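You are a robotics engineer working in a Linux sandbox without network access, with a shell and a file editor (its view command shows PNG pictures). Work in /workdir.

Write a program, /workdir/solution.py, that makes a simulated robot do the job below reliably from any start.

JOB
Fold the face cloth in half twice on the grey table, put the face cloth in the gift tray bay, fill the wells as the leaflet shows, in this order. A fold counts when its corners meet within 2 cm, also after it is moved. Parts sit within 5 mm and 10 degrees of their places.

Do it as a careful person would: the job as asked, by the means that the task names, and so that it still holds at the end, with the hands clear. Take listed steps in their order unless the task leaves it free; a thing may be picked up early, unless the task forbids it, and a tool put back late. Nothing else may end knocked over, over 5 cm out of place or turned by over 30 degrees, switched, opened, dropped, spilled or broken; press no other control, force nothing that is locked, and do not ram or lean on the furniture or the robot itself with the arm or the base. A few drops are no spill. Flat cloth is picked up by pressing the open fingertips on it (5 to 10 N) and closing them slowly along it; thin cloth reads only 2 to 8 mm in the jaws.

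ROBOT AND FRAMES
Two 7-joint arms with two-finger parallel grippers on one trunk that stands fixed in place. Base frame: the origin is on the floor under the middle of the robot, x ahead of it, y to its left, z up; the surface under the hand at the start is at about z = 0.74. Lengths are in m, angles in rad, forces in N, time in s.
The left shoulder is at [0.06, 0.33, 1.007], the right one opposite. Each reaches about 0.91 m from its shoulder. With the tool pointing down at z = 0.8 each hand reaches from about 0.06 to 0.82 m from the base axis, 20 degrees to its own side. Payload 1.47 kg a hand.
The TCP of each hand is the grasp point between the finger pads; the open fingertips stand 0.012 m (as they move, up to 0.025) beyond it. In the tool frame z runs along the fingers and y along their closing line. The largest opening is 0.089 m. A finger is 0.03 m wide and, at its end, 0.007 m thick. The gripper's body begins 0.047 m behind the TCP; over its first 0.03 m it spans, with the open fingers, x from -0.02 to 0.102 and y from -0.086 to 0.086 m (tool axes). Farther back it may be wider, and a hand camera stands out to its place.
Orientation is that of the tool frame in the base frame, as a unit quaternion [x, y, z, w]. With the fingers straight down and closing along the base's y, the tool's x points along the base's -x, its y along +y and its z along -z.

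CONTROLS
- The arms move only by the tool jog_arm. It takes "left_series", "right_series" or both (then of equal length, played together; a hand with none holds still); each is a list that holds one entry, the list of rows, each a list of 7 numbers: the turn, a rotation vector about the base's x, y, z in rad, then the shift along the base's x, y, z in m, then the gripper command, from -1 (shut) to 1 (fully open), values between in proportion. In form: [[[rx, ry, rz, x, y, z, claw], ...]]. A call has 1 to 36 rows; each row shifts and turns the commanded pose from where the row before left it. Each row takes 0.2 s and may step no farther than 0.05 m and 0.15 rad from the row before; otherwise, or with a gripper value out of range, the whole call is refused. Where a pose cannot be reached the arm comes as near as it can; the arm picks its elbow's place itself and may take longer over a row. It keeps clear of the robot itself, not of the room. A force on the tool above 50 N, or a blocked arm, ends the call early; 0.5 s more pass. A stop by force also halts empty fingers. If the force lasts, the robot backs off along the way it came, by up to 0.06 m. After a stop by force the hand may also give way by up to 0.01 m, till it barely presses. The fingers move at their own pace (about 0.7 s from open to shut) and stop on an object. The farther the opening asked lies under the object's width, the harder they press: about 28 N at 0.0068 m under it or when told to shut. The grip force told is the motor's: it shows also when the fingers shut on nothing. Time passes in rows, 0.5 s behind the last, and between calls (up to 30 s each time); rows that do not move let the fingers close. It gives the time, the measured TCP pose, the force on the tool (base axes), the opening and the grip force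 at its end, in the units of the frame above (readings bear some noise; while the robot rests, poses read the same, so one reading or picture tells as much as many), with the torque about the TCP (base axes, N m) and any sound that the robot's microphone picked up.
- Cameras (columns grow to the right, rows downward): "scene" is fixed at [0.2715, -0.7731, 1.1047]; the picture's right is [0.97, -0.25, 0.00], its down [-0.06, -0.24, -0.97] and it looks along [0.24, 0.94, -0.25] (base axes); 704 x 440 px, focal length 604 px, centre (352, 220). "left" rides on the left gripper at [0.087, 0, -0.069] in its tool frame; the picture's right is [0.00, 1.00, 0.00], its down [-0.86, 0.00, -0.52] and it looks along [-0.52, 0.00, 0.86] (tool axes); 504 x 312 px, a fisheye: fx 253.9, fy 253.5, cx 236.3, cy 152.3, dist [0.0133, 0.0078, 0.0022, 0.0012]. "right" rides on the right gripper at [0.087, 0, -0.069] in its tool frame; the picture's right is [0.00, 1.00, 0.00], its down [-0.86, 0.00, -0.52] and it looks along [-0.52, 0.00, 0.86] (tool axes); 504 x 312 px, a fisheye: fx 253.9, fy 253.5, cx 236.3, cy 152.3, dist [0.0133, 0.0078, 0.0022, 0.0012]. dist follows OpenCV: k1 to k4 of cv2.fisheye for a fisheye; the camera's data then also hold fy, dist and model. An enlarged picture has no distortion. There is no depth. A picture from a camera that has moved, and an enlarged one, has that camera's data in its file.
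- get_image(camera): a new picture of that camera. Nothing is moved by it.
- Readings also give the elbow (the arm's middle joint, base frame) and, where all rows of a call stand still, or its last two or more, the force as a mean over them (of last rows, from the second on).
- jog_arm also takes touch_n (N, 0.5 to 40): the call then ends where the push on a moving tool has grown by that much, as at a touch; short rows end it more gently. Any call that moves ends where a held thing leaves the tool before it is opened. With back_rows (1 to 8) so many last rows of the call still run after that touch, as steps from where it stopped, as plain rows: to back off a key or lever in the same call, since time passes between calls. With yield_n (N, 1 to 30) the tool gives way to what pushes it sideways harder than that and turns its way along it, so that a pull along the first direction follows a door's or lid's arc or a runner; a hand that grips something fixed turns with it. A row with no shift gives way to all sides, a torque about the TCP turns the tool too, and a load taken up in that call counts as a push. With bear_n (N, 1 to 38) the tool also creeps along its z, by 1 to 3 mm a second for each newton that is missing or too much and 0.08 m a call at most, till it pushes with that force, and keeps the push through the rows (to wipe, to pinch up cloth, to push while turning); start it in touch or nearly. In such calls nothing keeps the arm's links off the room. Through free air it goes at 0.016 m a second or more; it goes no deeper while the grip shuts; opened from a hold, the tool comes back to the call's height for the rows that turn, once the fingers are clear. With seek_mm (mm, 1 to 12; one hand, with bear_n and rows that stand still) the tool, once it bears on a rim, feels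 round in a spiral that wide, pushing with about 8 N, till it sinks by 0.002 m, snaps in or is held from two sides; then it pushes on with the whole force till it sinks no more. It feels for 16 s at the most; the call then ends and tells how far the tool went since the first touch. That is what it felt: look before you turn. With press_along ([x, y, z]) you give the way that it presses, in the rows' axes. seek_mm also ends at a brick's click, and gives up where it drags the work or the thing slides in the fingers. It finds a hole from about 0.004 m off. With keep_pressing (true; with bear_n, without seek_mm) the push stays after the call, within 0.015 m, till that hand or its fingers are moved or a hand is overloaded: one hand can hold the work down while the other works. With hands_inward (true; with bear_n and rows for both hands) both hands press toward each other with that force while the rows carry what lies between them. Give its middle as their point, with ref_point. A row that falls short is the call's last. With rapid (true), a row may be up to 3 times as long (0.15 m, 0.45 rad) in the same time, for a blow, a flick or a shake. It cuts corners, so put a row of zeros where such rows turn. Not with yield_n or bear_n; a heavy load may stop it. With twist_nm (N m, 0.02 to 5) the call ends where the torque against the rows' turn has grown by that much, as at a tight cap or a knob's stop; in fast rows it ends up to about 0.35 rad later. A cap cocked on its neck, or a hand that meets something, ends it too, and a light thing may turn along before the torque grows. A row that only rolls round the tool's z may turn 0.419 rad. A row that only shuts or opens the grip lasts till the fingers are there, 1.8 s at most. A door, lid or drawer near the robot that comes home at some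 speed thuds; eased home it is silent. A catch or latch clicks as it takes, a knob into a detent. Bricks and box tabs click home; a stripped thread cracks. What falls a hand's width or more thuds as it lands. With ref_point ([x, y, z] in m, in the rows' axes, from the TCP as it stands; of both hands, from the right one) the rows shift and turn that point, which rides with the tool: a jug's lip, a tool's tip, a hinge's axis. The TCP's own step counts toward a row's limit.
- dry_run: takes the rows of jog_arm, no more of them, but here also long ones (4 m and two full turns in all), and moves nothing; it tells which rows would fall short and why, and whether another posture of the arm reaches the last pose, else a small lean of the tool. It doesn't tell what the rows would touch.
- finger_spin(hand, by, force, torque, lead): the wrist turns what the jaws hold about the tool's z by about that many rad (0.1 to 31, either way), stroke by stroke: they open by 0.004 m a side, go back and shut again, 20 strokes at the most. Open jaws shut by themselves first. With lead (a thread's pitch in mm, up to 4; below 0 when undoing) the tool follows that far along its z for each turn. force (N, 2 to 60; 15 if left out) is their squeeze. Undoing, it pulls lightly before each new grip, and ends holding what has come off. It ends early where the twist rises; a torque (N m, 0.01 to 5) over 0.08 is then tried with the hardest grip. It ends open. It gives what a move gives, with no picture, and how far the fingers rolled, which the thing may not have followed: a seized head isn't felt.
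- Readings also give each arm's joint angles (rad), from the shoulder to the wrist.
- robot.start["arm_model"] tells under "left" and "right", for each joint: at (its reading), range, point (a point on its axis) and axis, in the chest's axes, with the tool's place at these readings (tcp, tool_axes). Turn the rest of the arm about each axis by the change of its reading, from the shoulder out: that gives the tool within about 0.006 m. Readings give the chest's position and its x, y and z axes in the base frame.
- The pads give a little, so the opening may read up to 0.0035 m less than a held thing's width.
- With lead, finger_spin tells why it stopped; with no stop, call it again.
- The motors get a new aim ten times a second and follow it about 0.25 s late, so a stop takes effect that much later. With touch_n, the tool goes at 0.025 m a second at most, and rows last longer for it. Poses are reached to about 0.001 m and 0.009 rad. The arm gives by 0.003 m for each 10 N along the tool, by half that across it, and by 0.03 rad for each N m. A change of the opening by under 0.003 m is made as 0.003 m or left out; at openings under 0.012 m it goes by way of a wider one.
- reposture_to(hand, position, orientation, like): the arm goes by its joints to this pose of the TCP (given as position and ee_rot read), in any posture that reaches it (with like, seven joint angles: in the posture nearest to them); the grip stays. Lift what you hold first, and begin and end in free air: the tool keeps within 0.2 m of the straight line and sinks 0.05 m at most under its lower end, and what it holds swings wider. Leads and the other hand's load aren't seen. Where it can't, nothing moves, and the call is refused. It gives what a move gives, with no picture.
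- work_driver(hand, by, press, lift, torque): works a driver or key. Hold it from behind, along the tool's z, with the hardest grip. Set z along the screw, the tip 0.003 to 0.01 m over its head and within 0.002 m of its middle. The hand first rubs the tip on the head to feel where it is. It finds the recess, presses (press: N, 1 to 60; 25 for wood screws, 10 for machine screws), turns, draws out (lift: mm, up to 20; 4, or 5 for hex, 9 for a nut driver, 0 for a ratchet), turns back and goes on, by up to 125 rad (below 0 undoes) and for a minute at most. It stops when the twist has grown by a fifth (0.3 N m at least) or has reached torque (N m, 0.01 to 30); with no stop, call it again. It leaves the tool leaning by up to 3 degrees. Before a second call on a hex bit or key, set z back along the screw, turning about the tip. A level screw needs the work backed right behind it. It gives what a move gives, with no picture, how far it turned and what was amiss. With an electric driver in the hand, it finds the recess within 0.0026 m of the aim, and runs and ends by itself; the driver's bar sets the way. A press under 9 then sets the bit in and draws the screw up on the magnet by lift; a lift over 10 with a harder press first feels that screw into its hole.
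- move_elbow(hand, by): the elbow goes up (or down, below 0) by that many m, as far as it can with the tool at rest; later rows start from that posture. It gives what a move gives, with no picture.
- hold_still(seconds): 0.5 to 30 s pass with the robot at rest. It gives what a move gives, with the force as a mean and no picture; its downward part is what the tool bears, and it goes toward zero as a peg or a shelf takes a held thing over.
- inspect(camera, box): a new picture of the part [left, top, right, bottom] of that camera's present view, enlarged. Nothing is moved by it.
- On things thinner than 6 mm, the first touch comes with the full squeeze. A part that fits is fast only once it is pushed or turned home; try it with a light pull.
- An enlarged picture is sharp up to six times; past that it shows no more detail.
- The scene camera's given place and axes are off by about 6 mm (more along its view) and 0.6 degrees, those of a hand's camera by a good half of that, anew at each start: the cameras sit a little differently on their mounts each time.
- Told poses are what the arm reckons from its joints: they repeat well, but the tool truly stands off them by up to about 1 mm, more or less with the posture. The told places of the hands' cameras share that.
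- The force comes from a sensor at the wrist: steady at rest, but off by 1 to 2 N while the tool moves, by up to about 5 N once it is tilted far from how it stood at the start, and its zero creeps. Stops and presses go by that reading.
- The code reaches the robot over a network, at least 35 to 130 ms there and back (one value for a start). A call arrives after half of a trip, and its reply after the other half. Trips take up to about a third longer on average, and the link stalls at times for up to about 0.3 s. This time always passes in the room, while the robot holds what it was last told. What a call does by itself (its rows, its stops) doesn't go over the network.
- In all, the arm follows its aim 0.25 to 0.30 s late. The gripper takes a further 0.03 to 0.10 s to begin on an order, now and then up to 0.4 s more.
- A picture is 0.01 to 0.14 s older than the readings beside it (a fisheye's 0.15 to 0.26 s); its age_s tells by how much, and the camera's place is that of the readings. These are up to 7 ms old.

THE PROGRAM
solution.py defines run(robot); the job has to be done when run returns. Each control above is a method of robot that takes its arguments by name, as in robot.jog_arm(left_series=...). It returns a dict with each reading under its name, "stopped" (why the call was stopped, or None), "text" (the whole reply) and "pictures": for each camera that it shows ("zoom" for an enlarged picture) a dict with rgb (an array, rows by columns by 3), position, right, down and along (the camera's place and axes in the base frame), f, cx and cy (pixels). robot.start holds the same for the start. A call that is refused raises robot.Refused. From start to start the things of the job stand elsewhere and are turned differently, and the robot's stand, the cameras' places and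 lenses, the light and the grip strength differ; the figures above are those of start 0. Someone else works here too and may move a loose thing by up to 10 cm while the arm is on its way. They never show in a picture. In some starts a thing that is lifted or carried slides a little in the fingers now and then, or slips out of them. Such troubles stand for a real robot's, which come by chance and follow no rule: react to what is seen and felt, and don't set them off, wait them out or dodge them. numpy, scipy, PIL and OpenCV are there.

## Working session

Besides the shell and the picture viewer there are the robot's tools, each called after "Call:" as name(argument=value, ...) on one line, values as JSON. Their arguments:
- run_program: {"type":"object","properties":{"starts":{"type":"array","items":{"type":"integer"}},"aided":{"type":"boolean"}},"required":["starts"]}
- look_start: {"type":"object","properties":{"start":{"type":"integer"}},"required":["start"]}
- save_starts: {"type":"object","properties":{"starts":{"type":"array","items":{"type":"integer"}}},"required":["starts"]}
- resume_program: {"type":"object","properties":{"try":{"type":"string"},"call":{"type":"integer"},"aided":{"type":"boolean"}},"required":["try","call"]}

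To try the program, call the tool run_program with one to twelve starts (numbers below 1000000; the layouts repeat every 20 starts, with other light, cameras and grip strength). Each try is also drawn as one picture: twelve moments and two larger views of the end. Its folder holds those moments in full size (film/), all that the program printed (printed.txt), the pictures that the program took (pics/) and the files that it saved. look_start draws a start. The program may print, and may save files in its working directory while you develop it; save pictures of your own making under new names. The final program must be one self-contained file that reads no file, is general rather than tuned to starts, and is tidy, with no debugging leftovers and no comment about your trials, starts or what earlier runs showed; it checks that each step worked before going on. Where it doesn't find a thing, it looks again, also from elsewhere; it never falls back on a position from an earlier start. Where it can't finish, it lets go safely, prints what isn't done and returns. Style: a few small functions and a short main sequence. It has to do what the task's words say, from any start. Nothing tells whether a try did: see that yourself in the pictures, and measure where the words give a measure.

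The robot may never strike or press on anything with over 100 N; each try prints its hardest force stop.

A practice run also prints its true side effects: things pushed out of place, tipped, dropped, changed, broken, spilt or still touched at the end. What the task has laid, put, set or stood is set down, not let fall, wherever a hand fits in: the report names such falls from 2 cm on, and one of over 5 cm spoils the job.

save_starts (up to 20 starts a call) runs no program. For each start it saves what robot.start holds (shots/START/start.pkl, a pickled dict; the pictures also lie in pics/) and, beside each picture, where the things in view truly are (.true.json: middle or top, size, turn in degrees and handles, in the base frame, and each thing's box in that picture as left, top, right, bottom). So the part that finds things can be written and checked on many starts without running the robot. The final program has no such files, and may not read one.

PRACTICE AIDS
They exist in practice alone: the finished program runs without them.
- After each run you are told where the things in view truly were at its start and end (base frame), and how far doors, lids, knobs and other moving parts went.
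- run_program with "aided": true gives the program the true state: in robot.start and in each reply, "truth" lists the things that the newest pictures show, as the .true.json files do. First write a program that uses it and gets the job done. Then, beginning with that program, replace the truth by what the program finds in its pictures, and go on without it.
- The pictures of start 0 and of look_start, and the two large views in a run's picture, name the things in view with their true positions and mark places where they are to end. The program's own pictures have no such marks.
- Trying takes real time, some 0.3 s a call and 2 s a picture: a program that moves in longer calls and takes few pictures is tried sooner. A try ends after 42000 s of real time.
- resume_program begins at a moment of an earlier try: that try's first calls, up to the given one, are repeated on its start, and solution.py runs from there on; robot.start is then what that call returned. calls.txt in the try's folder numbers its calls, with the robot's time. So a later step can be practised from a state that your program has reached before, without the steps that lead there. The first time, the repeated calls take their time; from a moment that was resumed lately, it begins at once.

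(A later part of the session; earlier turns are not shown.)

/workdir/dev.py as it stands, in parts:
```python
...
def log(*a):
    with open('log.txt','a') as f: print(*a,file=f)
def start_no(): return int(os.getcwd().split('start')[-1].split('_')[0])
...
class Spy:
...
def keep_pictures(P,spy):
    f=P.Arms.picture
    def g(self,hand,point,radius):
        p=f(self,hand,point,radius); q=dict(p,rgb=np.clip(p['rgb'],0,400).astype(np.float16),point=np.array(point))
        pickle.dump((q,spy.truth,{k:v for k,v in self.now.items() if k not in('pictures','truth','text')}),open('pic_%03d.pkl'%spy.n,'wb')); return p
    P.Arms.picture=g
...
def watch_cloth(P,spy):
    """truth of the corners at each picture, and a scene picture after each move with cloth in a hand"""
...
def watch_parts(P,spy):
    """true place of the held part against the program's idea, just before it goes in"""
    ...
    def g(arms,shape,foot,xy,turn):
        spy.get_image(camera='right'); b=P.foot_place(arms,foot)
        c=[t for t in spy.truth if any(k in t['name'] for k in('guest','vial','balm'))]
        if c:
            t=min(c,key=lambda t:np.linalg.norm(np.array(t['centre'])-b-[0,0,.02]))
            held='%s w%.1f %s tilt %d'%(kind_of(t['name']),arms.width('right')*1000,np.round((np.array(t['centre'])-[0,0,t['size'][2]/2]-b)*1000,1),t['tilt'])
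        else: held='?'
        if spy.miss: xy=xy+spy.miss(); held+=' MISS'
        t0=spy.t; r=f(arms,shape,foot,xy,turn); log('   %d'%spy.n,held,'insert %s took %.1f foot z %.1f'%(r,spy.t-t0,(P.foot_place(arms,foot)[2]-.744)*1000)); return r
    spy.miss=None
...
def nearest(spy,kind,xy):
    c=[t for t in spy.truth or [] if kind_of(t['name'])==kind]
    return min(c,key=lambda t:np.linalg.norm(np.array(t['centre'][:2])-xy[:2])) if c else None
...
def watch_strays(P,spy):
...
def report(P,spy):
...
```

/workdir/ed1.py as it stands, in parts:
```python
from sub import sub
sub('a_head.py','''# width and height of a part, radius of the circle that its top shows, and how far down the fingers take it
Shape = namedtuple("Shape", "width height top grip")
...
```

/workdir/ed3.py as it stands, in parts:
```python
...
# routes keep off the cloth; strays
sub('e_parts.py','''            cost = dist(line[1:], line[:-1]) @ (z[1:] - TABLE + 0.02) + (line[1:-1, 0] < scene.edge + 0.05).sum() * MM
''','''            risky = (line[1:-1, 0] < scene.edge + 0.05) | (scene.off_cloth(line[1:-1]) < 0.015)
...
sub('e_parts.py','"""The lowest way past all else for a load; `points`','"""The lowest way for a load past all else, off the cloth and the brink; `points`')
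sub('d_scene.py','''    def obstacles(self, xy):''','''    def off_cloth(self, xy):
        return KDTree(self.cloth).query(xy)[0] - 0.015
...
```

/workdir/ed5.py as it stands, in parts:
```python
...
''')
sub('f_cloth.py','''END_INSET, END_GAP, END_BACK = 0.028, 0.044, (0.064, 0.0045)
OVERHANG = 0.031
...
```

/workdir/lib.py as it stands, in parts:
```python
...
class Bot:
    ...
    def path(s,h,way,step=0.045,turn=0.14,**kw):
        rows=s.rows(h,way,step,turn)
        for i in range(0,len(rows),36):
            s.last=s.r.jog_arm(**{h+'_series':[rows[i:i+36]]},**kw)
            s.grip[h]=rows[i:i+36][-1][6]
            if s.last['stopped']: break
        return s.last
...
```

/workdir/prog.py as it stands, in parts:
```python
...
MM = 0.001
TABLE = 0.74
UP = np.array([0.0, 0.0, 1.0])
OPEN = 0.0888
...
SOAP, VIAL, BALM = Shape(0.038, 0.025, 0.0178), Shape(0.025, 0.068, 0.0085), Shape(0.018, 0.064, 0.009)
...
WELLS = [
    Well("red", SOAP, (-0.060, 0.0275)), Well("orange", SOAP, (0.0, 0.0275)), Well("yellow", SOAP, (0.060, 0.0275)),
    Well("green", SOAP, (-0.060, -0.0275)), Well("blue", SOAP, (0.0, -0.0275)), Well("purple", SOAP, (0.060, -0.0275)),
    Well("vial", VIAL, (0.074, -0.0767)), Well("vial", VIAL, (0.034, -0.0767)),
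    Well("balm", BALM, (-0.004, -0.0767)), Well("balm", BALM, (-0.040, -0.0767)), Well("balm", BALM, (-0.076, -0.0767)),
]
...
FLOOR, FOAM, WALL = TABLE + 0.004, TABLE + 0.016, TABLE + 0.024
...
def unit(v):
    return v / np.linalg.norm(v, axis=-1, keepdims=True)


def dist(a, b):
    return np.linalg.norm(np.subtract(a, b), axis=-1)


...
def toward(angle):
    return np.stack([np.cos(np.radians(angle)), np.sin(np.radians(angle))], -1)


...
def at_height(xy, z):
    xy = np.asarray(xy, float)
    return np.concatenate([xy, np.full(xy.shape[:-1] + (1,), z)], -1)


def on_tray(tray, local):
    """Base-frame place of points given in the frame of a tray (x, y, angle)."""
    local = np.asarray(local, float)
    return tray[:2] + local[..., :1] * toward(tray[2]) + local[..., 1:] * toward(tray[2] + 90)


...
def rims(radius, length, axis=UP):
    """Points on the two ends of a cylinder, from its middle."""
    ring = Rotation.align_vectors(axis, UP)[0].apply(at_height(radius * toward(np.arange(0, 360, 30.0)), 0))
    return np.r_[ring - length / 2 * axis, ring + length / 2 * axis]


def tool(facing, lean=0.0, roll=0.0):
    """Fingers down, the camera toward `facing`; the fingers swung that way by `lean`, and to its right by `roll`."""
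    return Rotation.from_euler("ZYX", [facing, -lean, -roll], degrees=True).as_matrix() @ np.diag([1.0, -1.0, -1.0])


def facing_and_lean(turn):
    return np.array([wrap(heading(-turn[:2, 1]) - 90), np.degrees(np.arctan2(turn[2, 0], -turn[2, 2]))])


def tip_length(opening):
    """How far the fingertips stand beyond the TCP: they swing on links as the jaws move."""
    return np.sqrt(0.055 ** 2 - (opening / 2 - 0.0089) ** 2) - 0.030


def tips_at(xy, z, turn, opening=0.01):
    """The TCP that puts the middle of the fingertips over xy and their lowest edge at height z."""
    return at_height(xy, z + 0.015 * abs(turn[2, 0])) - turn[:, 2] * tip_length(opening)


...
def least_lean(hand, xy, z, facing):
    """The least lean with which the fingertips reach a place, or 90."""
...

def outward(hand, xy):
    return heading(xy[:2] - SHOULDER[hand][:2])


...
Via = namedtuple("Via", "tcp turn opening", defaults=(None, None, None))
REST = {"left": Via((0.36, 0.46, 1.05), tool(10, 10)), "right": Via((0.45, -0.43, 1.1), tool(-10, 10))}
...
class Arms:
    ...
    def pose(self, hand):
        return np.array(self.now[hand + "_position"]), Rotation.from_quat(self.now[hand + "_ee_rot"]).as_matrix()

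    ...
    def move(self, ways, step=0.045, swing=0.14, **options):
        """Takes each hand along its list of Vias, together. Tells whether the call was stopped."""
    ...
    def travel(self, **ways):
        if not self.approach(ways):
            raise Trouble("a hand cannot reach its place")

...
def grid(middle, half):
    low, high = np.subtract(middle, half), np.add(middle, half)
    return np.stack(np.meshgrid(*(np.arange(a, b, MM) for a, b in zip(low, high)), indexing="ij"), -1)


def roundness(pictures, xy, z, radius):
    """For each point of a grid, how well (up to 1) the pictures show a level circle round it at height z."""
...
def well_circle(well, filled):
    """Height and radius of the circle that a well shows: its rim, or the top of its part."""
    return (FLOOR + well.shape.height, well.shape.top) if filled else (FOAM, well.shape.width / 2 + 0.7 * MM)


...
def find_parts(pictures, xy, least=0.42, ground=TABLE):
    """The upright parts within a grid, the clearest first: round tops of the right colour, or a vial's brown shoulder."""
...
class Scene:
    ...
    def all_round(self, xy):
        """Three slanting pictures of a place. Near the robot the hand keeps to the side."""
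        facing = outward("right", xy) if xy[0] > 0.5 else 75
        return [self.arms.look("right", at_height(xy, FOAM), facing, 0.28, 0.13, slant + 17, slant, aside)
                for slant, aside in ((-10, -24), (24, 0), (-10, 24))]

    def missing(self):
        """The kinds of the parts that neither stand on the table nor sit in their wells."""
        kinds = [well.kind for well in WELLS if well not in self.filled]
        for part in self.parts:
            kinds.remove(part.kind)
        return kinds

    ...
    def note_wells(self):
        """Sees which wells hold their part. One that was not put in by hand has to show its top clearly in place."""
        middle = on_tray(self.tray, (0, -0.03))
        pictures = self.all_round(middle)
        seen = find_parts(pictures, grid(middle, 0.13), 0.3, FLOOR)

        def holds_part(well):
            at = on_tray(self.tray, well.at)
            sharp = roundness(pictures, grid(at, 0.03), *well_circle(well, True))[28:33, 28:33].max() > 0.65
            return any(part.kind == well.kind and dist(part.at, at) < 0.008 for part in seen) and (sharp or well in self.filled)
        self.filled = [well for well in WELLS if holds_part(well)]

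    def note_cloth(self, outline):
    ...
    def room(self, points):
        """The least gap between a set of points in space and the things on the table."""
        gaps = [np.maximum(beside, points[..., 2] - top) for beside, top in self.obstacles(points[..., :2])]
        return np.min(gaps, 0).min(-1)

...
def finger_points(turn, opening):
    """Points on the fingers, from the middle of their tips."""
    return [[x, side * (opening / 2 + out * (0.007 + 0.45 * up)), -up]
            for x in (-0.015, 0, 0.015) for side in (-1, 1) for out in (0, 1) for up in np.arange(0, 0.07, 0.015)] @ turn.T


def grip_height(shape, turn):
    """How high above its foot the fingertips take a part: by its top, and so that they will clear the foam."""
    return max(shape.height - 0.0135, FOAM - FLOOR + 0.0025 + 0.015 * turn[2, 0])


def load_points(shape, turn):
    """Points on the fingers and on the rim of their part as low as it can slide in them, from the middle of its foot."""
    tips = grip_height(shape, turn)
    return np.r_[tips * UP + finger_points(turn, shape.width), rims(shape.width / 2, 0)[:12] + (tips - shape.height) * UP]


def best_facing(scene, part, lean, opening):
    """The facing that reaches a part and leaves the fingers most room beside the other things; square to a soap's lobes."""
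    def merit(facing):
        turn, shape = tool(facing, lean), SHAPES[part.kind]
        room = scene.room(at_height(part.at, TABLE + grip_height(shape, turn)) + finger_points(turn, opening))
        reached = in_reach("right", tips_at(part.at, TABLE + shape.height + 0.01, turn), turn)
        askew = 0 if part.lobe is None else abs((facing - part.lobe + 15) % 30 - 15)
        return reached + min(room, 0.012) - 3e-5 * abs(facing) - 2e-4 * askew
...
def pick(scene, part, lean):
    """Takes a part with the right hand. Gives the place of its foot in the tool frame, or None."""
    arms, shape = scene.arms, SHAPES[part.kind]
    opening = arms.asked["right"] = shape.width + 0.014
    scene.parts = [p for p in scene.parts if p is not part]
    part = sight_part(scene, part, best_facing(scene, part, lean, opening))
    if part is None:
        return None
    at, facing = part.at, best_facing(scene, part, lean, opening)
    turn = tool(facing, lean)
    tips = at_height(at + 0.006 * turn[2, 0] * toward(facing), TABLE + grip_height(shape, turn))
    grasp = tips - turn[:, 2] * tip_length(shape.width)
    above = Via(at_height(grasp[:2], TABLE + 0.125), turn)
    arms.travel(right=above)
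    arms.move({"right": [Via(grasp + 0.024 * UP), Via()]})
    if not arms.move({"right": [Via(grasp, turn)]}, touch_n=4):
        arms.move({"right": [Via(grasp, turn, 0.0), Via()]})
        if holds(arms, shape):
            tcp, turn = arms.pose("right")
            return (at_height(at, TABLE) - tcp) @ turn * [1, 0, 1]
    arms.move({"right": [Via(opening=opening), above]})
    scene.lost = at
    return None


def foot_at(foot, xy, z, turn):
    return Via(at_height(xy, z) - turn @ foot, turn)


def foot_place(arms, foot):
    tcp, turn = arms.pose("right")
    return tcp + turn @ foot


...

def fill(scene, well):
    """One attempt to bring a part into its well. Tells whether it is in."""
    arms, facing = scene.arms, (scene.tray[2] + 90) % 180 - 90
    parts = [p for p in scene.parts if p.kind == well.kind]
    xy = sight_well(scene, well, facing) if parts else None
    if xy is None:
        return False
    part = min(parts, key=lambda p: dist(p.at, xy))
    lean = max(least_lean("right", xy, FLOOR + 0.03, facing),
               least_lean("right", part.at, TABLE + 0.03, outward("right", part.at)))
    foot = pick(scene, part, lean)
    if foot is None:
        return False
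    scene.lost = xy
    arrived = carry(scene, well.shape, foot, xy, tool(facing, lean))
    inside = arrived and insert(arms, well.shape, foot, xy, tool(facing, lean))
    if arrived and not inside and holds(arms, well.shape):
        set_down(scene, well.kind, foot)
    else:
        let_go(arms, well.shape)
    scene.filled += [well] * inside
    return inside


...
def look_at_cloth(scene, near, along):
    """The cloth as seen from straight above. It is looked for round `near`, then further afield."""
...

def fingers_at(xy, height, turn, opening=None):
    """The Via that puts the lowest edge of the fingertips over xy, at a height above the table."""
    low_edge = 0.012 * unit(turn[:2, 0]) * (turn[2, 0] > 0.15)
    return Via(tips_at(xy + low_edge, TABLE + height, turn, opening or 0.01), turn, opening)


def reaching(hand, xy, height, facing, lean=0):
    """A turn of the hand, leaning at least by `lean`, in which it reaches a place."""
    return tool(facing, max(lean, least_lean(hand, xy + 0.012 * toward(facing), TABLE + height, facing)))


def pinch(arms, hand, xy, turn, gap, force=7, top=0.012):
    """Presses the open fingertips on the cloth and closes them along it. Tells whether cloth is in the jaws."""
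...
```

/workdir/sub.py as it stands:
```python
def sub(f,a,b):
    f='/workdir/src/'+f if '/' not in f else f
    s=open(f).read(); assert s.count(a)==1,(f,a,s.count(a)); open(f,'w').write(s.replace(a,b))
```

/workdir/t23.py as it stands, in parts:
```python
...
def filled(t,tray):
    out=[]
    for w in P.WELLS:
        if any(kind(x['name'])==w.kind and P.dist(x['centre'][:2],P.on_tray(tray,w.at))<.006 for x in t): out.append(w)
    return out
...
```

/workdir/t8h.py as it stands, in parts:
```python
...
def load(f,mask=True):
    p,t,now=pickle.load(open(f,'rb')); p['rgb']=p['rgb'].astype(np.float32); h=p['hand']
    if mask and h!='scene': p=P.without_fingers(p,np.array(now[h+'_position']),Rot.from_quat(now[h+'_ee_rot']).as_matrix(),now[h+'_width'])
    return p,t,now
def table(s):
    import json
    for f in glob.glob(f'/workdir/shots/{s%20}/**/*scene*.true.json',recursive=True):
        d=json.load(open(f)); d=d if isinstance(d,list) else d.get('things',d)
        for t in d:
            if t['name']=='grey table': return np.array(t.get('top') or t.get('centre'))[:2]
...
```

```bash
cd /workdir; python - <<'E'
import glob,json,re
# list the mishaps of run 031: places where a tidy_up began (picture from .36 m over the tray)
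for d in sorted(glob.glob('runs/031_*')):
    calls=[l.split() for l in open(d+'/calls.txt')]
    ins=[i for i,c in enumerate(calls) if c[3]=='inspect']
    pics=sorted(glob.glob(d+'/pics/*_zoom.json'))
    out=[]
    for k,(i,f) in enumerate(zip(ins,pics)):
        j=json.load(open(f)); z=j['position'][2]
        if k>12 and 1.09<z<1.13 and j['position'][1]<0.05 and abs(j['right'][1])>.97:
            prev=ins[k-1]
            dt=[round(float(calls[m][1])-float(calls[m-1][1]),1) for m in range(prev+1,i-1)]
            out.append('t%s %s %s'%(calls[i][1],[round(v,3) for v in json.load(open(pics[k-1]))['position']],dt))
    print(d,len(ins),len(pics)); print('   '+'\n   '.join(out[1:]))
E
```

```text
runs/031_start200 48 48
   
runs/031_start201 46 46
   
runs/031_start202 47 47
   
runs/031_start203 67 67
   t251.0 [0.463, 0.24, 0.965] [1.2, 1.2, 1.6, 1.0, 2.6, 1.8, 1.6]
   t353.9 [0.522, 0.059, 0.965] [1.2, 1.2, 1.6, 1.0, 1.9, 1.6, 1.4]
runs/031_start204 56 56
   t416.1 [0.354, -0.149, 1.004] [2.4]
   t432.2 [0.37, -0.01, 1.139] [2.9]
runs/031_start205 86 86
   t225.3 [0.447, 0.198, 0.965] [1.4, 1.2, 1.6, 1.5, 1.3, 1.9, 2.1]
   t241.5 [0.521, 0.14, 1.138] [2.9]
   t267.1 [0.464, 0.19, 0.965] [1.2, 1.2, 1.6, 1.0, 1.3, 1.9, 2.2]
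   t283.4 [0.522, 0.141, 1.138] [2.9]
   t310.2 [0.471, 0.19, 0.965] [1.2, 1.4, 1.5, 1.1, 1.1, 2.0, 2.1]
   t327.8 [0.52, 0.141, 1.139] [2.8]
   t353.7 [0.478, 0.191, 0.965] [1.3, 1.2, 1.5, 1.6, 1.2, 1.8, 2.2]
   t371.5 [0.521, 0.14, 1.138] [3.0]
runs/031_start206 54 54
   t270.1 [0.476, 0.135, 0.965] [1.3, 1.3, 1.6, 1.7, 5.2, 2.5, 2.5]
   t287.6 [0.52, 0.142, 1.139] [2.9]
runs/031_start207 46 46
   
runs/031_start208 72 72
   t264.8 [0.493, 0.02, 0.965] [2.1, 2.0, 1.7, 1.7, 4.9, 2.5, 2.5]
   t282.9 [0.47, 0.043, 1.139] [2.9]
   t454.3 [0.42, 0.07, 1.009] [1.3, 1.1, 1.7, 1.0, 3.1, 1.4, 1.9]
   t473.1 [0.471, 0.043, 1.139] [3.0]
runs/031_start209 63 63
   t281.7 [0.424, -0.082, 0.965] [1.2, 1.2, 1.5, 1.5, 1.8, 1.6, 1.7]
   t298.6 [0.419, 0.09, 1.139] [2.8]
runs/031_start210 48 48
   
runs/031_start214 92 92
   t114.6 [0.421, -0.007, 1.139] [2.9]
   t303.8 [0.477, 0.071, 1.004] [1.3, 1.1, 1.6, 1.1, 1.4, 1.5, 2.5]
   t321.3 [0.421, -0.009, 1.139] [2.9]
   t453.8 [0.337, 0.525, 1.159] [1.7]
```

```bash
cd /workdir; grep -h "insert" runs/024_*/log.txt | grep -E "red|orange|yellow|green|blue|purple" | awk '{print $3}' | sort | uniq -c | tr '\n' ' '; echo; grep -H "insert" runs/026_start16[356]/log.txt runs/029_start1{20,38}/log.txt | cut -c6-140 | head -70; grep -h "insert" runs/029_*/log.txt runs/026_*/log.txt | grep -E "red|orange|yellow|green|blue|purple" | awk '{print $NF}' | sort -n | uniq -c | tr '\n' ' '
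```

```text
026_start163/log.txt:   134 red w37.6 [ 0.4 -0.4 -0.1] tilt 0 insert True took 3.8 foot z 0.0
026_start163/log.txt:   184 orange w37.6 [-1.  -0.5 -0.2] tilt 0 insert True took 3.6 foot z -0.1
026_start163/log.txt:   235 yellow w37.2 [1.2 0.7 0.9] tilt 0 insert True took 3.3 foot z -0.2
026_start163/log.txt:   250 green w38.0 [ 0.4 -0.5  0.3] tilt 0 insert True took 3.6 foot z 0.1
026_start163/log.txt:   265 blue w38.0 [1.1 0.1 0.5] tilt 0 insert True took 3.7 foot z -0.4
026_start163/log.txt:   280 purple w38.0 [-0.6  0.2  0.4] tilt 1 insert True took 3.2 foot z -0.1
026_start163/log.txt:   356 vial w18.4 [0.7 0.5 1. ] tilt 0 insert True took 3.2 foot z -0.9
026_start163/log.txt:   371 vial w18.0 [-0.5 -0.   0.1] tilt 1 insert True took 3.8 foot z -0.1
026_start163/log.txt:   454 balm w18.0 [-1.6 -0.4 -0.2] tilt 0 insert True took 3.5 foot z -0.2
026_start163/log.txt:   469 balm w18.0 [-0.1 -0.  -0.2] tilt 1 insert True took 3.6 foot z -0.0
026_start165/log.txt:   118 red w38.0 [ 2.2  0.4 -0.3] tilt 0 MISS insert True took 3.4 foot z -0.2
026_start165/log.txt:   140 orange w37.6 [3.1 0.2 0.8] tilt 0 MISS insert True took 13.1 foot z -0.0
026_start165/log.txt:   232 yellow w36.7 [0.4 0.5 0.2] tilt 0 MISS insert True took 4.5 foot z 1.1
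026_start165/log.txt:   253 green w37.6 [-0.1 -0.5  0.4] tilt 1 MISS insert True took 11.9 foot z -0.1
026_start165/log.txt:   275 blue w37.6 [ 1.2  0.2 -0.5] tilt 0 MISS insert True took 12.9 foot z 0.2
026_start165/log.txt:   299 purple w35.7 [ 2.5 -0.4 -0.1] tilt 2 MISS insert True took 16.3 foot z 1.0
026_start165/log.txt:   323 vial w18.5 [ 0.1 -0.3  0.7] tilt 1 MISS insert True took 17.3 foot z -0.3
026_start165/log.txt:   338 vial w18.1 [0.6 0.5 0.1] tilt 2 MISS insert True took 3.5 foot z -0.2
026_start165/log.txt:   353 balm w18.1 [-0.6  0.9 -0. ] tilt 1 MISS insert True took 3.4 foot z -0.3
026_start165/log.txt:   377 balm w18.1 [-0.7 -0.6  0.3] tilt 0 MISS insert True took 16.2 foot z -0.4
026_start165/log.txt:   398 balm w18.1 [ 1.   0.6 -0.4] tilt 1 MISS insert True took 12.0 foot z -0.2
026_start166/log.txt:   128 red w37.6 [-1.3  0.2  0.2] tilt 0 insert True took 3.7 foot z -0.7
026_start166/log.txt:   143 orange w37.6 [-1.7  0.3 -0.2] tilt 0 insert True took 3.7 foot z -0.1
026_start166/log.txt:   232 yellow w34.4 [ 4.8 -0.1  0.8] tilt 6 insert False took 4.5 foot z 7.0
026_start166/log.txt:   296 yellow w37.2 [ 0.3  0.4 -0.4] tilt 0 insert True took 3.2 foot z 0.2
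026_start166/log.txt:   349 green w37.6 [-1.1  0.2  0.5] tilt 0 insert True took 3.5 foot z -0.8
026_start166/log.txt:   364 blue w38.0 [-0.4  0.2 -0. ] tilt 0 insert True took 3.5 foot z -0.1
026_start166/log.txt:   379 purple w37.6 [-0.8  0.4  1.1] tilt 0 insert True took 3.5 foot z -1.0
026_start166/log.txt:   394 vial w18.4 [ 0.  -0.4  0.6] tilt 0 insert True took 3.7 foot z 0.2
026_start166/log.txt:   409 vial w18.0 [-1.5  0.4  0. ] tilt 1 insert True took 3.5 foot z 0.2
026_start166/log.txt:   459 balm w18.0 [-0.8 -0.2 -0.6] tilt 1 insert True took 3.5 foot z 0.3
026_start166/log.txt:   474 balm w18.0 [ 0.3  0.7 -0.3] tilt 0 insert True took 3.9 foot z -0.2
026_start166/log.txt:   489 balm w18.0 [-1.   0.3  0. ] tilt 1 insert True took 3.4 foot z 0.3
029_start120/log.txt:   138 red w38.0 [-0.8  0.2  0.1] tilt 0 insert True took 3.7 foot z 0.0
029_start120/log.txt:   188 orange w37.6 [-1.5 -0.4  0.5] tilt 0 insert True took 3.6 foot z 0.1
029_start120/log.txt:   203 yellow w38.0 [1.1 0.4 0.5] tilt 0 insert True took 3.9 foot z 0.2
029_start120/log.txt:   218 green w38.0 [-1.4  1.  -0.3] tilt 0 insert True took 3.6 foot z 0.2
029_start120/log.txt:   233 blue w37.6 [-0.7  0.6  0.5] tilt 0 insert True took 3.6 foot z 0.0
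029_start120/log.txt:   248 purple w37.6 [ 0.8 -0.1  0.2] tilt 1 insert True took 3.9 foot z -0.3
029_start120/log.txt:   266 vial w18.5 [-0.4  0.1 -0.2] tilt 1 insert True took 3.9 foot z 0.1
029_start120/log.txt:   282 vial w18.5 [-0.7  1.3  0.5] tilt 3 insert True took 4.9 foot z 2.6
029_start120/log.txt:   297 balm w17.9 [-0.4  0.1  0.1] tilt 0 insert True took 3.7 foot z -0.1
029_start120/log.txt:   312 balm w17.9 [ 0.6  0.7 -0.3] tilt 1 insert True took 3.7 foot z -0.2
029_start120/log.txt:   327 balm w18.5 [-0.6  1.4  0.2] tilt 1 insert True took 3.7 foot z -0.2
029_start138/log.txt:   128 red w37.6 [-0.2  0.2 -0.1] tilt 0 insert True took 3.9 foot z -0.0
029_start138/log.txt:   144 orange w35.5 [ 2.2  1.  -4.4] tilt 5 insert True took 5.1 foot z 4.9
029_start138/log.txt:   159 yellow w37.6 [0.1 1.  1.2] tilt 0 insert True took 3.5 foot z -0.9
029_start138/log.txt:   174 green w38.1 [-0.4  0.8  0.2] tilt 1 insert True took 3.8 foot z -0.2
029_start138/log.txt:   189 blue w37.6 [-0.5  1.   0.6] tilt 0 insert True took 3.4 foot z -0.4
029_start138/log.txt:   204 purple w37.6 [-0.6  0.8  1. ] tilt 0 insert True took 3.8 foot z -0.8
029_start138/log.txt:   219 vial w17.9 [-0.5  1.1  0.7] tilt 0 insert True took 3.5 foot z -0.7
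029_start138/log.txt:   234 vial w17.9 [-0.6  0.7  0.5] tilt 1 insert True took 3.5 foot z -0.2
029_start138/log.txt:   249 balm w17.9 [-1.9  0.3  0.2] tilt 1 insert True took 3.7 foot z -0.5
029_start138/log.txt:   264 balm w17.9 [1.  1.5 0.2] tilt 1 insert True took 3.4 foot z -0.7
029_start138/log.txt:   279 balm w17.9 [-0.7  0.8  0.5] tilt 1 insert True took 3.7 foot z -0.4
      3 -1.0       2 -0.9       3 -0.8       4 -0.7       4 -0.6       3 -0.5       6 -0.4      11 -0.3      16 -0.2      23 -0.1       4 -0.0      11 0.0      18 0.1      12 0.2       4 0.3       1 1.0       1 1.1       1 1.9       1 2.0       1 3.3       1 4.9       1 7.0 
```

```bash
cd /workdir; cp -r src src_031; python - <<'E'
from sub import sub
sub('e_parts.py','''def grip_height(shape, turn):
    """How high above its foot the fingertips take a part: by its top, and so that they will clear the foam."""
    return max(shape.height - 0.0135, FOAM - FLOOR + 0.0025 + 0.015 * turn[2, 0])
''','''def grip_point(shape, turn):
    """Where the fingertips take a part, from its foot: by its top, clear of the foam, and a soap by their lower corner."""
    slope = turn[2, 0]
    ahead = min(0.03 * slope, 0.009) if shape is SOAP else 0.006 * slope
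    return at_height(ahead * unit(turn[:2, 0]), max(shape.height - 0.0135, FOAM - FLOOR + MM + 0.015 * slope))
''')
sub('e_parts.py','''    tips = grip_height(shape, turn)
    return np.r_[tips * UP + finger_points(turn, shape.width), rims(shape.width / 2, 0)[:12] + (tips - shape.height) * UP]''',
'''    tips = grip_point(shape, turn)
    return np.r_[tips + finger_points(turn, shape.width), rims(shape.width / 2, 0)[:12] + (tips[2] - shape.height) * UP]''')
sub('e_parts.py','''scene.room(at_height(part.at, TABLE + grip_height(shape, turn)) + finger_points(turn, opening))''',
'''scene.room(at_height(part.at, TABLE) + grip_point(shape, turn) + finger_points(turn, opening))''')
sub('e_parts.py','''    at, facing = part.at, best_facing(scene, part, lean, opening)
    turn = tool(facing, lean)
    tips = at_height(at + 0.006 * turn[2, 0] * toward(facing), TABLE + grip_height(shape, turn))
    grasp = tips - turn[:, 2] * tip_length(shape.width)
''','''    at, turn = part.at, tool(best_facing(scene, part, lean, opening), lean)
    grasp = at_height(at, TABLE) + grip_point(shape, turn) - turn[:, 2] * tip_length(shape.width)
''')
sub('e_parts.py','''def fill(scene, well):
    """One attempt to bring a part into its well. Tells whether it is in."""
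    arms, facing = scene.arms, (scene.tray[2] + 90) % 180 - 90
''','''def press_home(scene, well):
    """Presses on the part in a well with the shut fingertips. Tells whether its top is at the height of a seated one."""
    arms, xy, top = scene.arms, on_tray(scene.tray, well.at), FLOOR - TABLE + well.shape.height
    turn = reaching("right", xy, 0.1, scene.facing())
    above, seated = (fingers_at(xy, height, turn, 0.0) for height in (0.1, top))
    arms.travel(right=above)
    arms.move({"right": [Via(seated.tcp + 0.016 * UP), Via()]})
    arms.move({"right": [Via(seated.tcp - 0.008 * UP, turn)]}, touch_n=3)
    if arms.pose("right")[0][2] > seated.tcp[2] + 0.003:
        arms.move({"right": [Via()] * 4}, bear_n=8, press_along=[0, 0, -1])
    excess = arms.pose("right")[0][2] - seated.tcp[2]
    arms.move({"right": [above]})
    arms.asked["right"] = well.shape.width + 0.014
    return -0.005 < excess < 0.003


def fill(scene, well):
    """One attempt to bring a part into its well. Tells whether it is in."""
    arms, facing = scene.arms, scene.facing()
''')
sub('e_parts.py','''    scene.filled += [well] * inside
    return inside''','''    if inside and press_home(scene, well):
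        scene.filled.append(well)
    return well in scene.filled''')
sub('d_scene.py','''        """Sees which wells hold their part. One that was not put in by hand has to show its top clearly in place."""
        middle = on_tray(self.tray, (0, -0.03))
        pictures = self.all_round(middle)
        seen = find_parts(pictures, grid(middle, 0.13), 0.3, FLOOR)

        def holds_part(well):
            at = on_tray(self.tray, well.at)
            sharp = roundness(pictures, grid(at, 0.03), *well_circle(well, True))[28:33, 28:33].max() > 0.65
            return any(part.kind == well.kind and dist(part.at, at) < 0.008 for part in seen) and (sharp or well in self.filled)
        self.filled = [well for well in WELLS if holds_part(well)]
''','''        """Sees which wells hold their part. One that is not known to be seated is tried with the fingertips."""
        middle = on_tray(self.tray, (0, -0.03))
        parts = find_parts(self.all_round(middle), grid(middle, 0.13), 0.3, FLOOR)
        seen = [well for well in WELLS if any(p.kind == well.kind and dist(p.at, on_tray(self.tray, well.at)) < 0.008 for p in parts)]
        self.filled = [well for well in seen if well in self.filled or press_home(self, well)]
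        self.arms.asked["right"] = OPEN
''')
sub('d_scene.py','''    def missing(self):''','''    def facing(self):
        """How the hand faces at the wells: across the tray, away from the robot."""
        return (self.tray[2] + 90) % 180 - 90

    def missing(self):''')
old='''def fingers_at(xy, height, turn, opening=None):
    """The Via that puts the lowest edge of the fingertips over xy, at a height above the table."""
    low_edge = 0.012 * unit(turn[:2, 0]) * (turn[2, 0] > 0.15)
    return Via(tips_at(xy + low_edge, TABLE + height, turn, opening or 0.01), turn, opening)


def reaching(hand, xy, height, facing, lean=0):
    """A turn of the hand, leaning at least by `lean`, in which it reaches a place."""
    return tool(facing, max(lean, least_lean(hand, xy + 0.012 * toward(facing), TABLE + height, facing)))


'''
sub('f_cloth.py',old,'')
sub('a_head.py','def outward(hand, xy):',old+'def outward(hand, xy):')
E
sh build.sh; cat t41.py; cat runs/030_start120/solution.py; cat runs/030_start138/log.txt; python - <<'E'
import prog as P, numpy as np
for L,(x,y) in {0:(.709,.311),1:(.809,.211),3:(.759,.361),5:(.809,.311)}.items():
    tray=np.array([x-.083,y-.3695,0])
    for h in (.03,.1):
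        print(L,h,[int(round(P.facing_and_lean(P.reaching('right',P.on_tray(tray,w.at),h,0))[1])) for w in P.WELLS])
E
```

```text
import glob,re,numpy as np,sys
for d in sorted(sum([glob.glob('runs/%s_start*'%r) for r in sys.argv[1:]],[])):
    try: L=[l for l in open(d+'/log.txt') if 'SPREAD' in l]
    except: continue
    rows=[]
    for l in L:
        m=re.search(r'at (-?\d+),(-?\d+): (.*) SPREAD (\d+)',l); at=int(m[1]),int(m[2]); c=np.array([[int(v) for v in q.split(',')] for q in m[3].split()])
        rows.append((at,c,int(m[4])))
    pre=[r for r in rows if r[0][1]>200 and r[0][0]>-260 and r[1][:,2].max()<40]; br=[r for r in rows if r[0][0]<-375 and r[1][:,2].max()<40]; end=[r for r in rows if r[0][1]<-100 and r[1][:,2].max()<40]
    s=d[5:]
    if pre: s+=' fold y %s x %s sp %d'%(pre[-1][1][:,1],pre[-1][1][:,0],pre[-1][2])
    if br: s+=' | brink %d sp %d'%(br[-1][0][0],br[-1][2])
    if end: s+=' | end y %s x %s sp %d'%(end[-1][1][:,1],end[-1][1][:,0],end[-1][2])
    print(s)
import sys; sys.path.insert(0,'/workdir')
import functools, traceback
import prog as P, dev
from dev import *
from prog import *
def run(robot):
    spy=Spy(robot); s=start_no(); spy.cap=300
    keep_pictures(P,spy); watch_cloth(P,spy); watch_strays(P,spy)
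    lc=P.look_at_cloth
    def look(scene,near,along):
        c=lc(scene,near,along); log('%d t=%.0f cloth folds %d rag %d L%d W%d a%d |'%(spy.n,spy.t,c.folds,c.ragged,c.length*1000,c.width*1000,c.along),cstr(spy,spy.O),'edge %.1f'%((scene.edge-spy.O[0])*1000))
        if c.middle[1]<spy.O[1]-.15: raise Cap()
        return c
    P.look_at_cloth=look
    trace(P,spy,'second_fold smooth take_open_side',args=False)
    def stage(arms,name):
        tcp,turn=arms.pose('left'); zoom(P,spy,tcp+[0,0,.0],.14); c=cloth_truth(spy); tip=tcp+turn[:,2]*.0245
        log('  ST',name,spy.n,'w%.1f'%(arms.width('left')*1000),'tip',np.rint((tip-[*spy.O,.74])*1000).astype(int),'|',' '.join('%d,%d,%d'%tuple(np.rint((q-tip)*1000)) for q in c) if c is not None else 'none')
    def lay_in_bay(scene):
        arms, here = scene.arms, scene.arms.pose("left")[0][:2]
        def over_bay(along, height, roll):
            xy = on_tray(scene.tray, np.add(BAY_MIDDLE, (0, along)))
            return within_reach("left", lower_finger_at(xy, height, tool(scene.tray[2], 0, roll)), at_height(xy, TABLE + height))
        stage(arms,'clamp')
        way = [lower_finger_at(here + [ahead, 0], height, tool(90, 0, roll)) for ahead, height, roll in ((0.025, 0.04, 50), (0.055, 0.095, 35), (0.1, 0.15, 20))]
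        arms.move({'left':way},step=.03); stage(arms,'lift')
        arms.move({'left':[over_bay(*station) for station in ((0.22, 0.15, 20), (-0.055, 0.145, 25), (-0.055, 0.145, 25))]},step=.03); stage(arms,'hang')
        stations = ((-0.055, 0.115, 28), (-0.03, 0.095, 37), (0.005, 0.065, 46), (0.031, 0.04, 50), (0.036, 0.028, 50))
        arms.move({"left": [over_bay(*station) for station in stations] + [Via()]}, step=0.025); stage(arms,'laid')
        tcp, turn = arms.pose("left")
        free = tcp + 0.013 * turn[:, 1]
        arms.move({"left": [Via(free, None, 0.036), Via()]}, step=0.02); stage(arms,'open')
        if s%2:
            out=free+at_height(.035*toward(scene.tray[2]+90),-.003)
            arms.move({"left": [Via(out), Via(out - 0.02 * turn[:, 2] + 0.06 * UP)]}, step=0.02)
        else: arms.move({"left": [Via(free - 0.05 * turn[:, 2]), Via(free - 0.06 * turn[:, 2] + 0.06 * UP)]}, step=0.02)
    P.lay_in_bay=lay_in_bay
    try: P.run(spy)
    except Cap: log('CAP')
    except Exception: log(traceback.format_exc())
33 t=47 cloth folds 0 rag 1 L224 W156 a89 | -133,96,3 -205,33,3 -173,-118,3 -47,83,4 open 0.36 top 57 edge -373.9
41-44 t=66 set_down balm True [0.4421 0.0701]
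48 t=72 cloth folds 0 rag 1 L223 W157 a87 | -133,96,3 -205,33,3 -173,-118,3 -47,83,4 open 0.36 top 57 edge -373.9
57 t=88 cloth folds 0 rag 1 L228 W173 a101 | -287,186,3 -326,96,3 -241,-38,3 -169,200,6 open 0.43 top 53 edge -373.9
83 t=137 cloth folds 1 rag 0 L288 W140 a95 | -224,261,3 -206,-15,3 -194,-2,3 -225,266,8 open 0.52 top 21 edge -373.9
89 t=150.4 second_fold  -> None
92 t=154 cloth folds 2 rag 0 L151 W145 a94 | at -224,257: -1,-11,3 -5,4,20 7,11,16 0,-5,8 SPREAD 23/26 open 0.28 top 35 edge -373.9
100 t=167 cloth folds 2 rag 0 L150 W145 a-181 | at -398,332: 11,-2,0 -5,-5,15 -11,7,10 5,-1,4 SPREAD 23/25 open 0.28 top 32 edge -373.9
107 t=180.9 take_open_side  -> True
  ST clamp 108 w9.9 tip [-376  270    6] | -17,57,-7 -32,53,12 -40,65,7 -24,58,-2
  ST lift 110 w9.6 tip [-295  271  148] | -34,46,2 -15,55,30 -26,65,29 -34,49,11
  ST hang 112 w9.6 tip [ -82 -281  146] | 50,32,2 54,16,31 64,27,30 51,33,10
  ST laid 114 w9.6 tip [ -81 -187   32] | 51,25,-14 51,30,16 61,40,8 53,30,-7
  ST open 116 w35.5 tip [ -82 -196   43] | 51,33,-25 50,38,4 58,49,-5 51,39,-18
120 t=199 cloth folds 2 rag 0 L154 W147 a91 | at -23,-152: -2,-9,7 -4,2,24 5,11,19 1,-2,11 SPREAD 21/24 open 0.27 top 38 edge -373.9
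CAP
0 0.03 [0, 0, 3, 0, 0, 0, 0, 0, 0, 0, 0]
0 0.1 [0, 0, 5, 0, 0, 0, 0, 0, 0, 0, 0]
1 0.03 [0, 4, 17, 0, 1, 14, 15, 6, 0, 0, 0]
1 0.1 [0, 5, 18, 0, 2, 15, 16, 8, 0, 0, 0]
3 0.03 [0, 7, 21, 0, 1, 14, 12, 4, 0, 0, 0]
3 0.1 [0, 9, 22, 0, 3, 15, 14, 5, 0, 0, 0]
5 0.03 [0, 12, 27, 0, 7, 21, 20, 11, 3, 0, 0]
5 0.1 [1, 14, 27, 0, 9, 22, 21, 12, 4, 0, 0]
```

```bash
cd /workdir; cp solution.py final_031.py; cat > solution.py <<'E'
import sys; sys.path.insert(0,'/workdir')
import functools, traceback
import prog as P, dev
from dev import *
from prog import *
def run(robot):
    spy=Spy(robot); s=start_no(); spy.cap=620; rng=np.random.default_rng(s)
    keep_pictures(P,spy); watch_cloth(P,spy); watch_strays(P,spy)
    def cloth_into_bay(scene):
        look_at_cloth(scene,np.array([scene.edge+.2,scene.tray[1]+.39]),90); scene.arms.travel(left=REST['left']); return True
    P.cloth_into_bay=cloth_into_bay
    todo=set(rng.choice(6,3,False)) if s>=180 else set(); cur=[None]
    fl=P.fill
    def fill(scene,well): cur[0]=WELLS.index(well); return fl(scene,well)
    P.fill=fill
    ins=P.insert
    def insert(arms,shape,foot,xy,turn):
        if cur[0] not in todo: return ins(arms,shape,foot,xy,turn)
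        todo.discard(cur[0]); a=rng.choice([0,180,90,270,45,135]) if facing_and_lean(turn)[1]<3 else 0
        t2=Rotation.from_rotvec(np.radians(19)*at_height(toward(a-90),0)).as_matrix()@turn; at=xy+rng.uniform(.001,.003)*toward(a)
        arms.move({'right':[foot_at(foot,at,FOAM+.012,t2),Via()]},step=.02); arms.move({'right':[foot_at(foot,at,FLOOR,t2)]},touch_n=2)
        log('   COCK',a,'foot z %.1f'%((foot_place(arms,foot)[2]-FLOOR)*1000)); return True
    P.insert=insert
    watch_parts(P,spy)
    ph=P.press_home
    def tr(well,scene):
        spy.get_image(camera='right'); t=nearest(spy,well.kind,on_tray(scene.tray,well.at))
        return '?' if t is None else 'z%.1f tilt %d'%(t['centre'][2]*1000-744-well.shape.height*500,t['tilt'])
    def press_home(scene,well):
        before=tr(well,scene); n0=spy.n; zs=[]; m=P.Arms.move
        def mv(self,ways,**k):
            r=m(self,ways,**k)
            if 'touch_n' in k or 'bear_n' in k:
                tcp,turn=self.pose('right'); zs.append('%.1f(%.0fN)'%((tcp[2]+turn[2,2]*tip_length(.01)-.015*abs(turn[2,0])-FLOOR-well.shape.height)*1000,self.now['right_ft_force'][2]))
            return r
        P.Arms.move=mv
        try: r=ph(scene,well)
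        finally: P.Arms.move=m
        log('   PRESS',well.kind,'lean %d'%facing_and_lean(scene.arms.pose('right')[1])[1],before,'|',*zs,r,'|',tr(well,scene) if len(zs)>1 or 'tilt 0' not in before else ''); return r
    P.press_home=press_home
    try: P.run(spy)
    except Cap: log('CAP')
    except Exception: log(traceback.format_exc())
    report(P,spy)
E
python -c "import solution"
```

```text
(no output)
```

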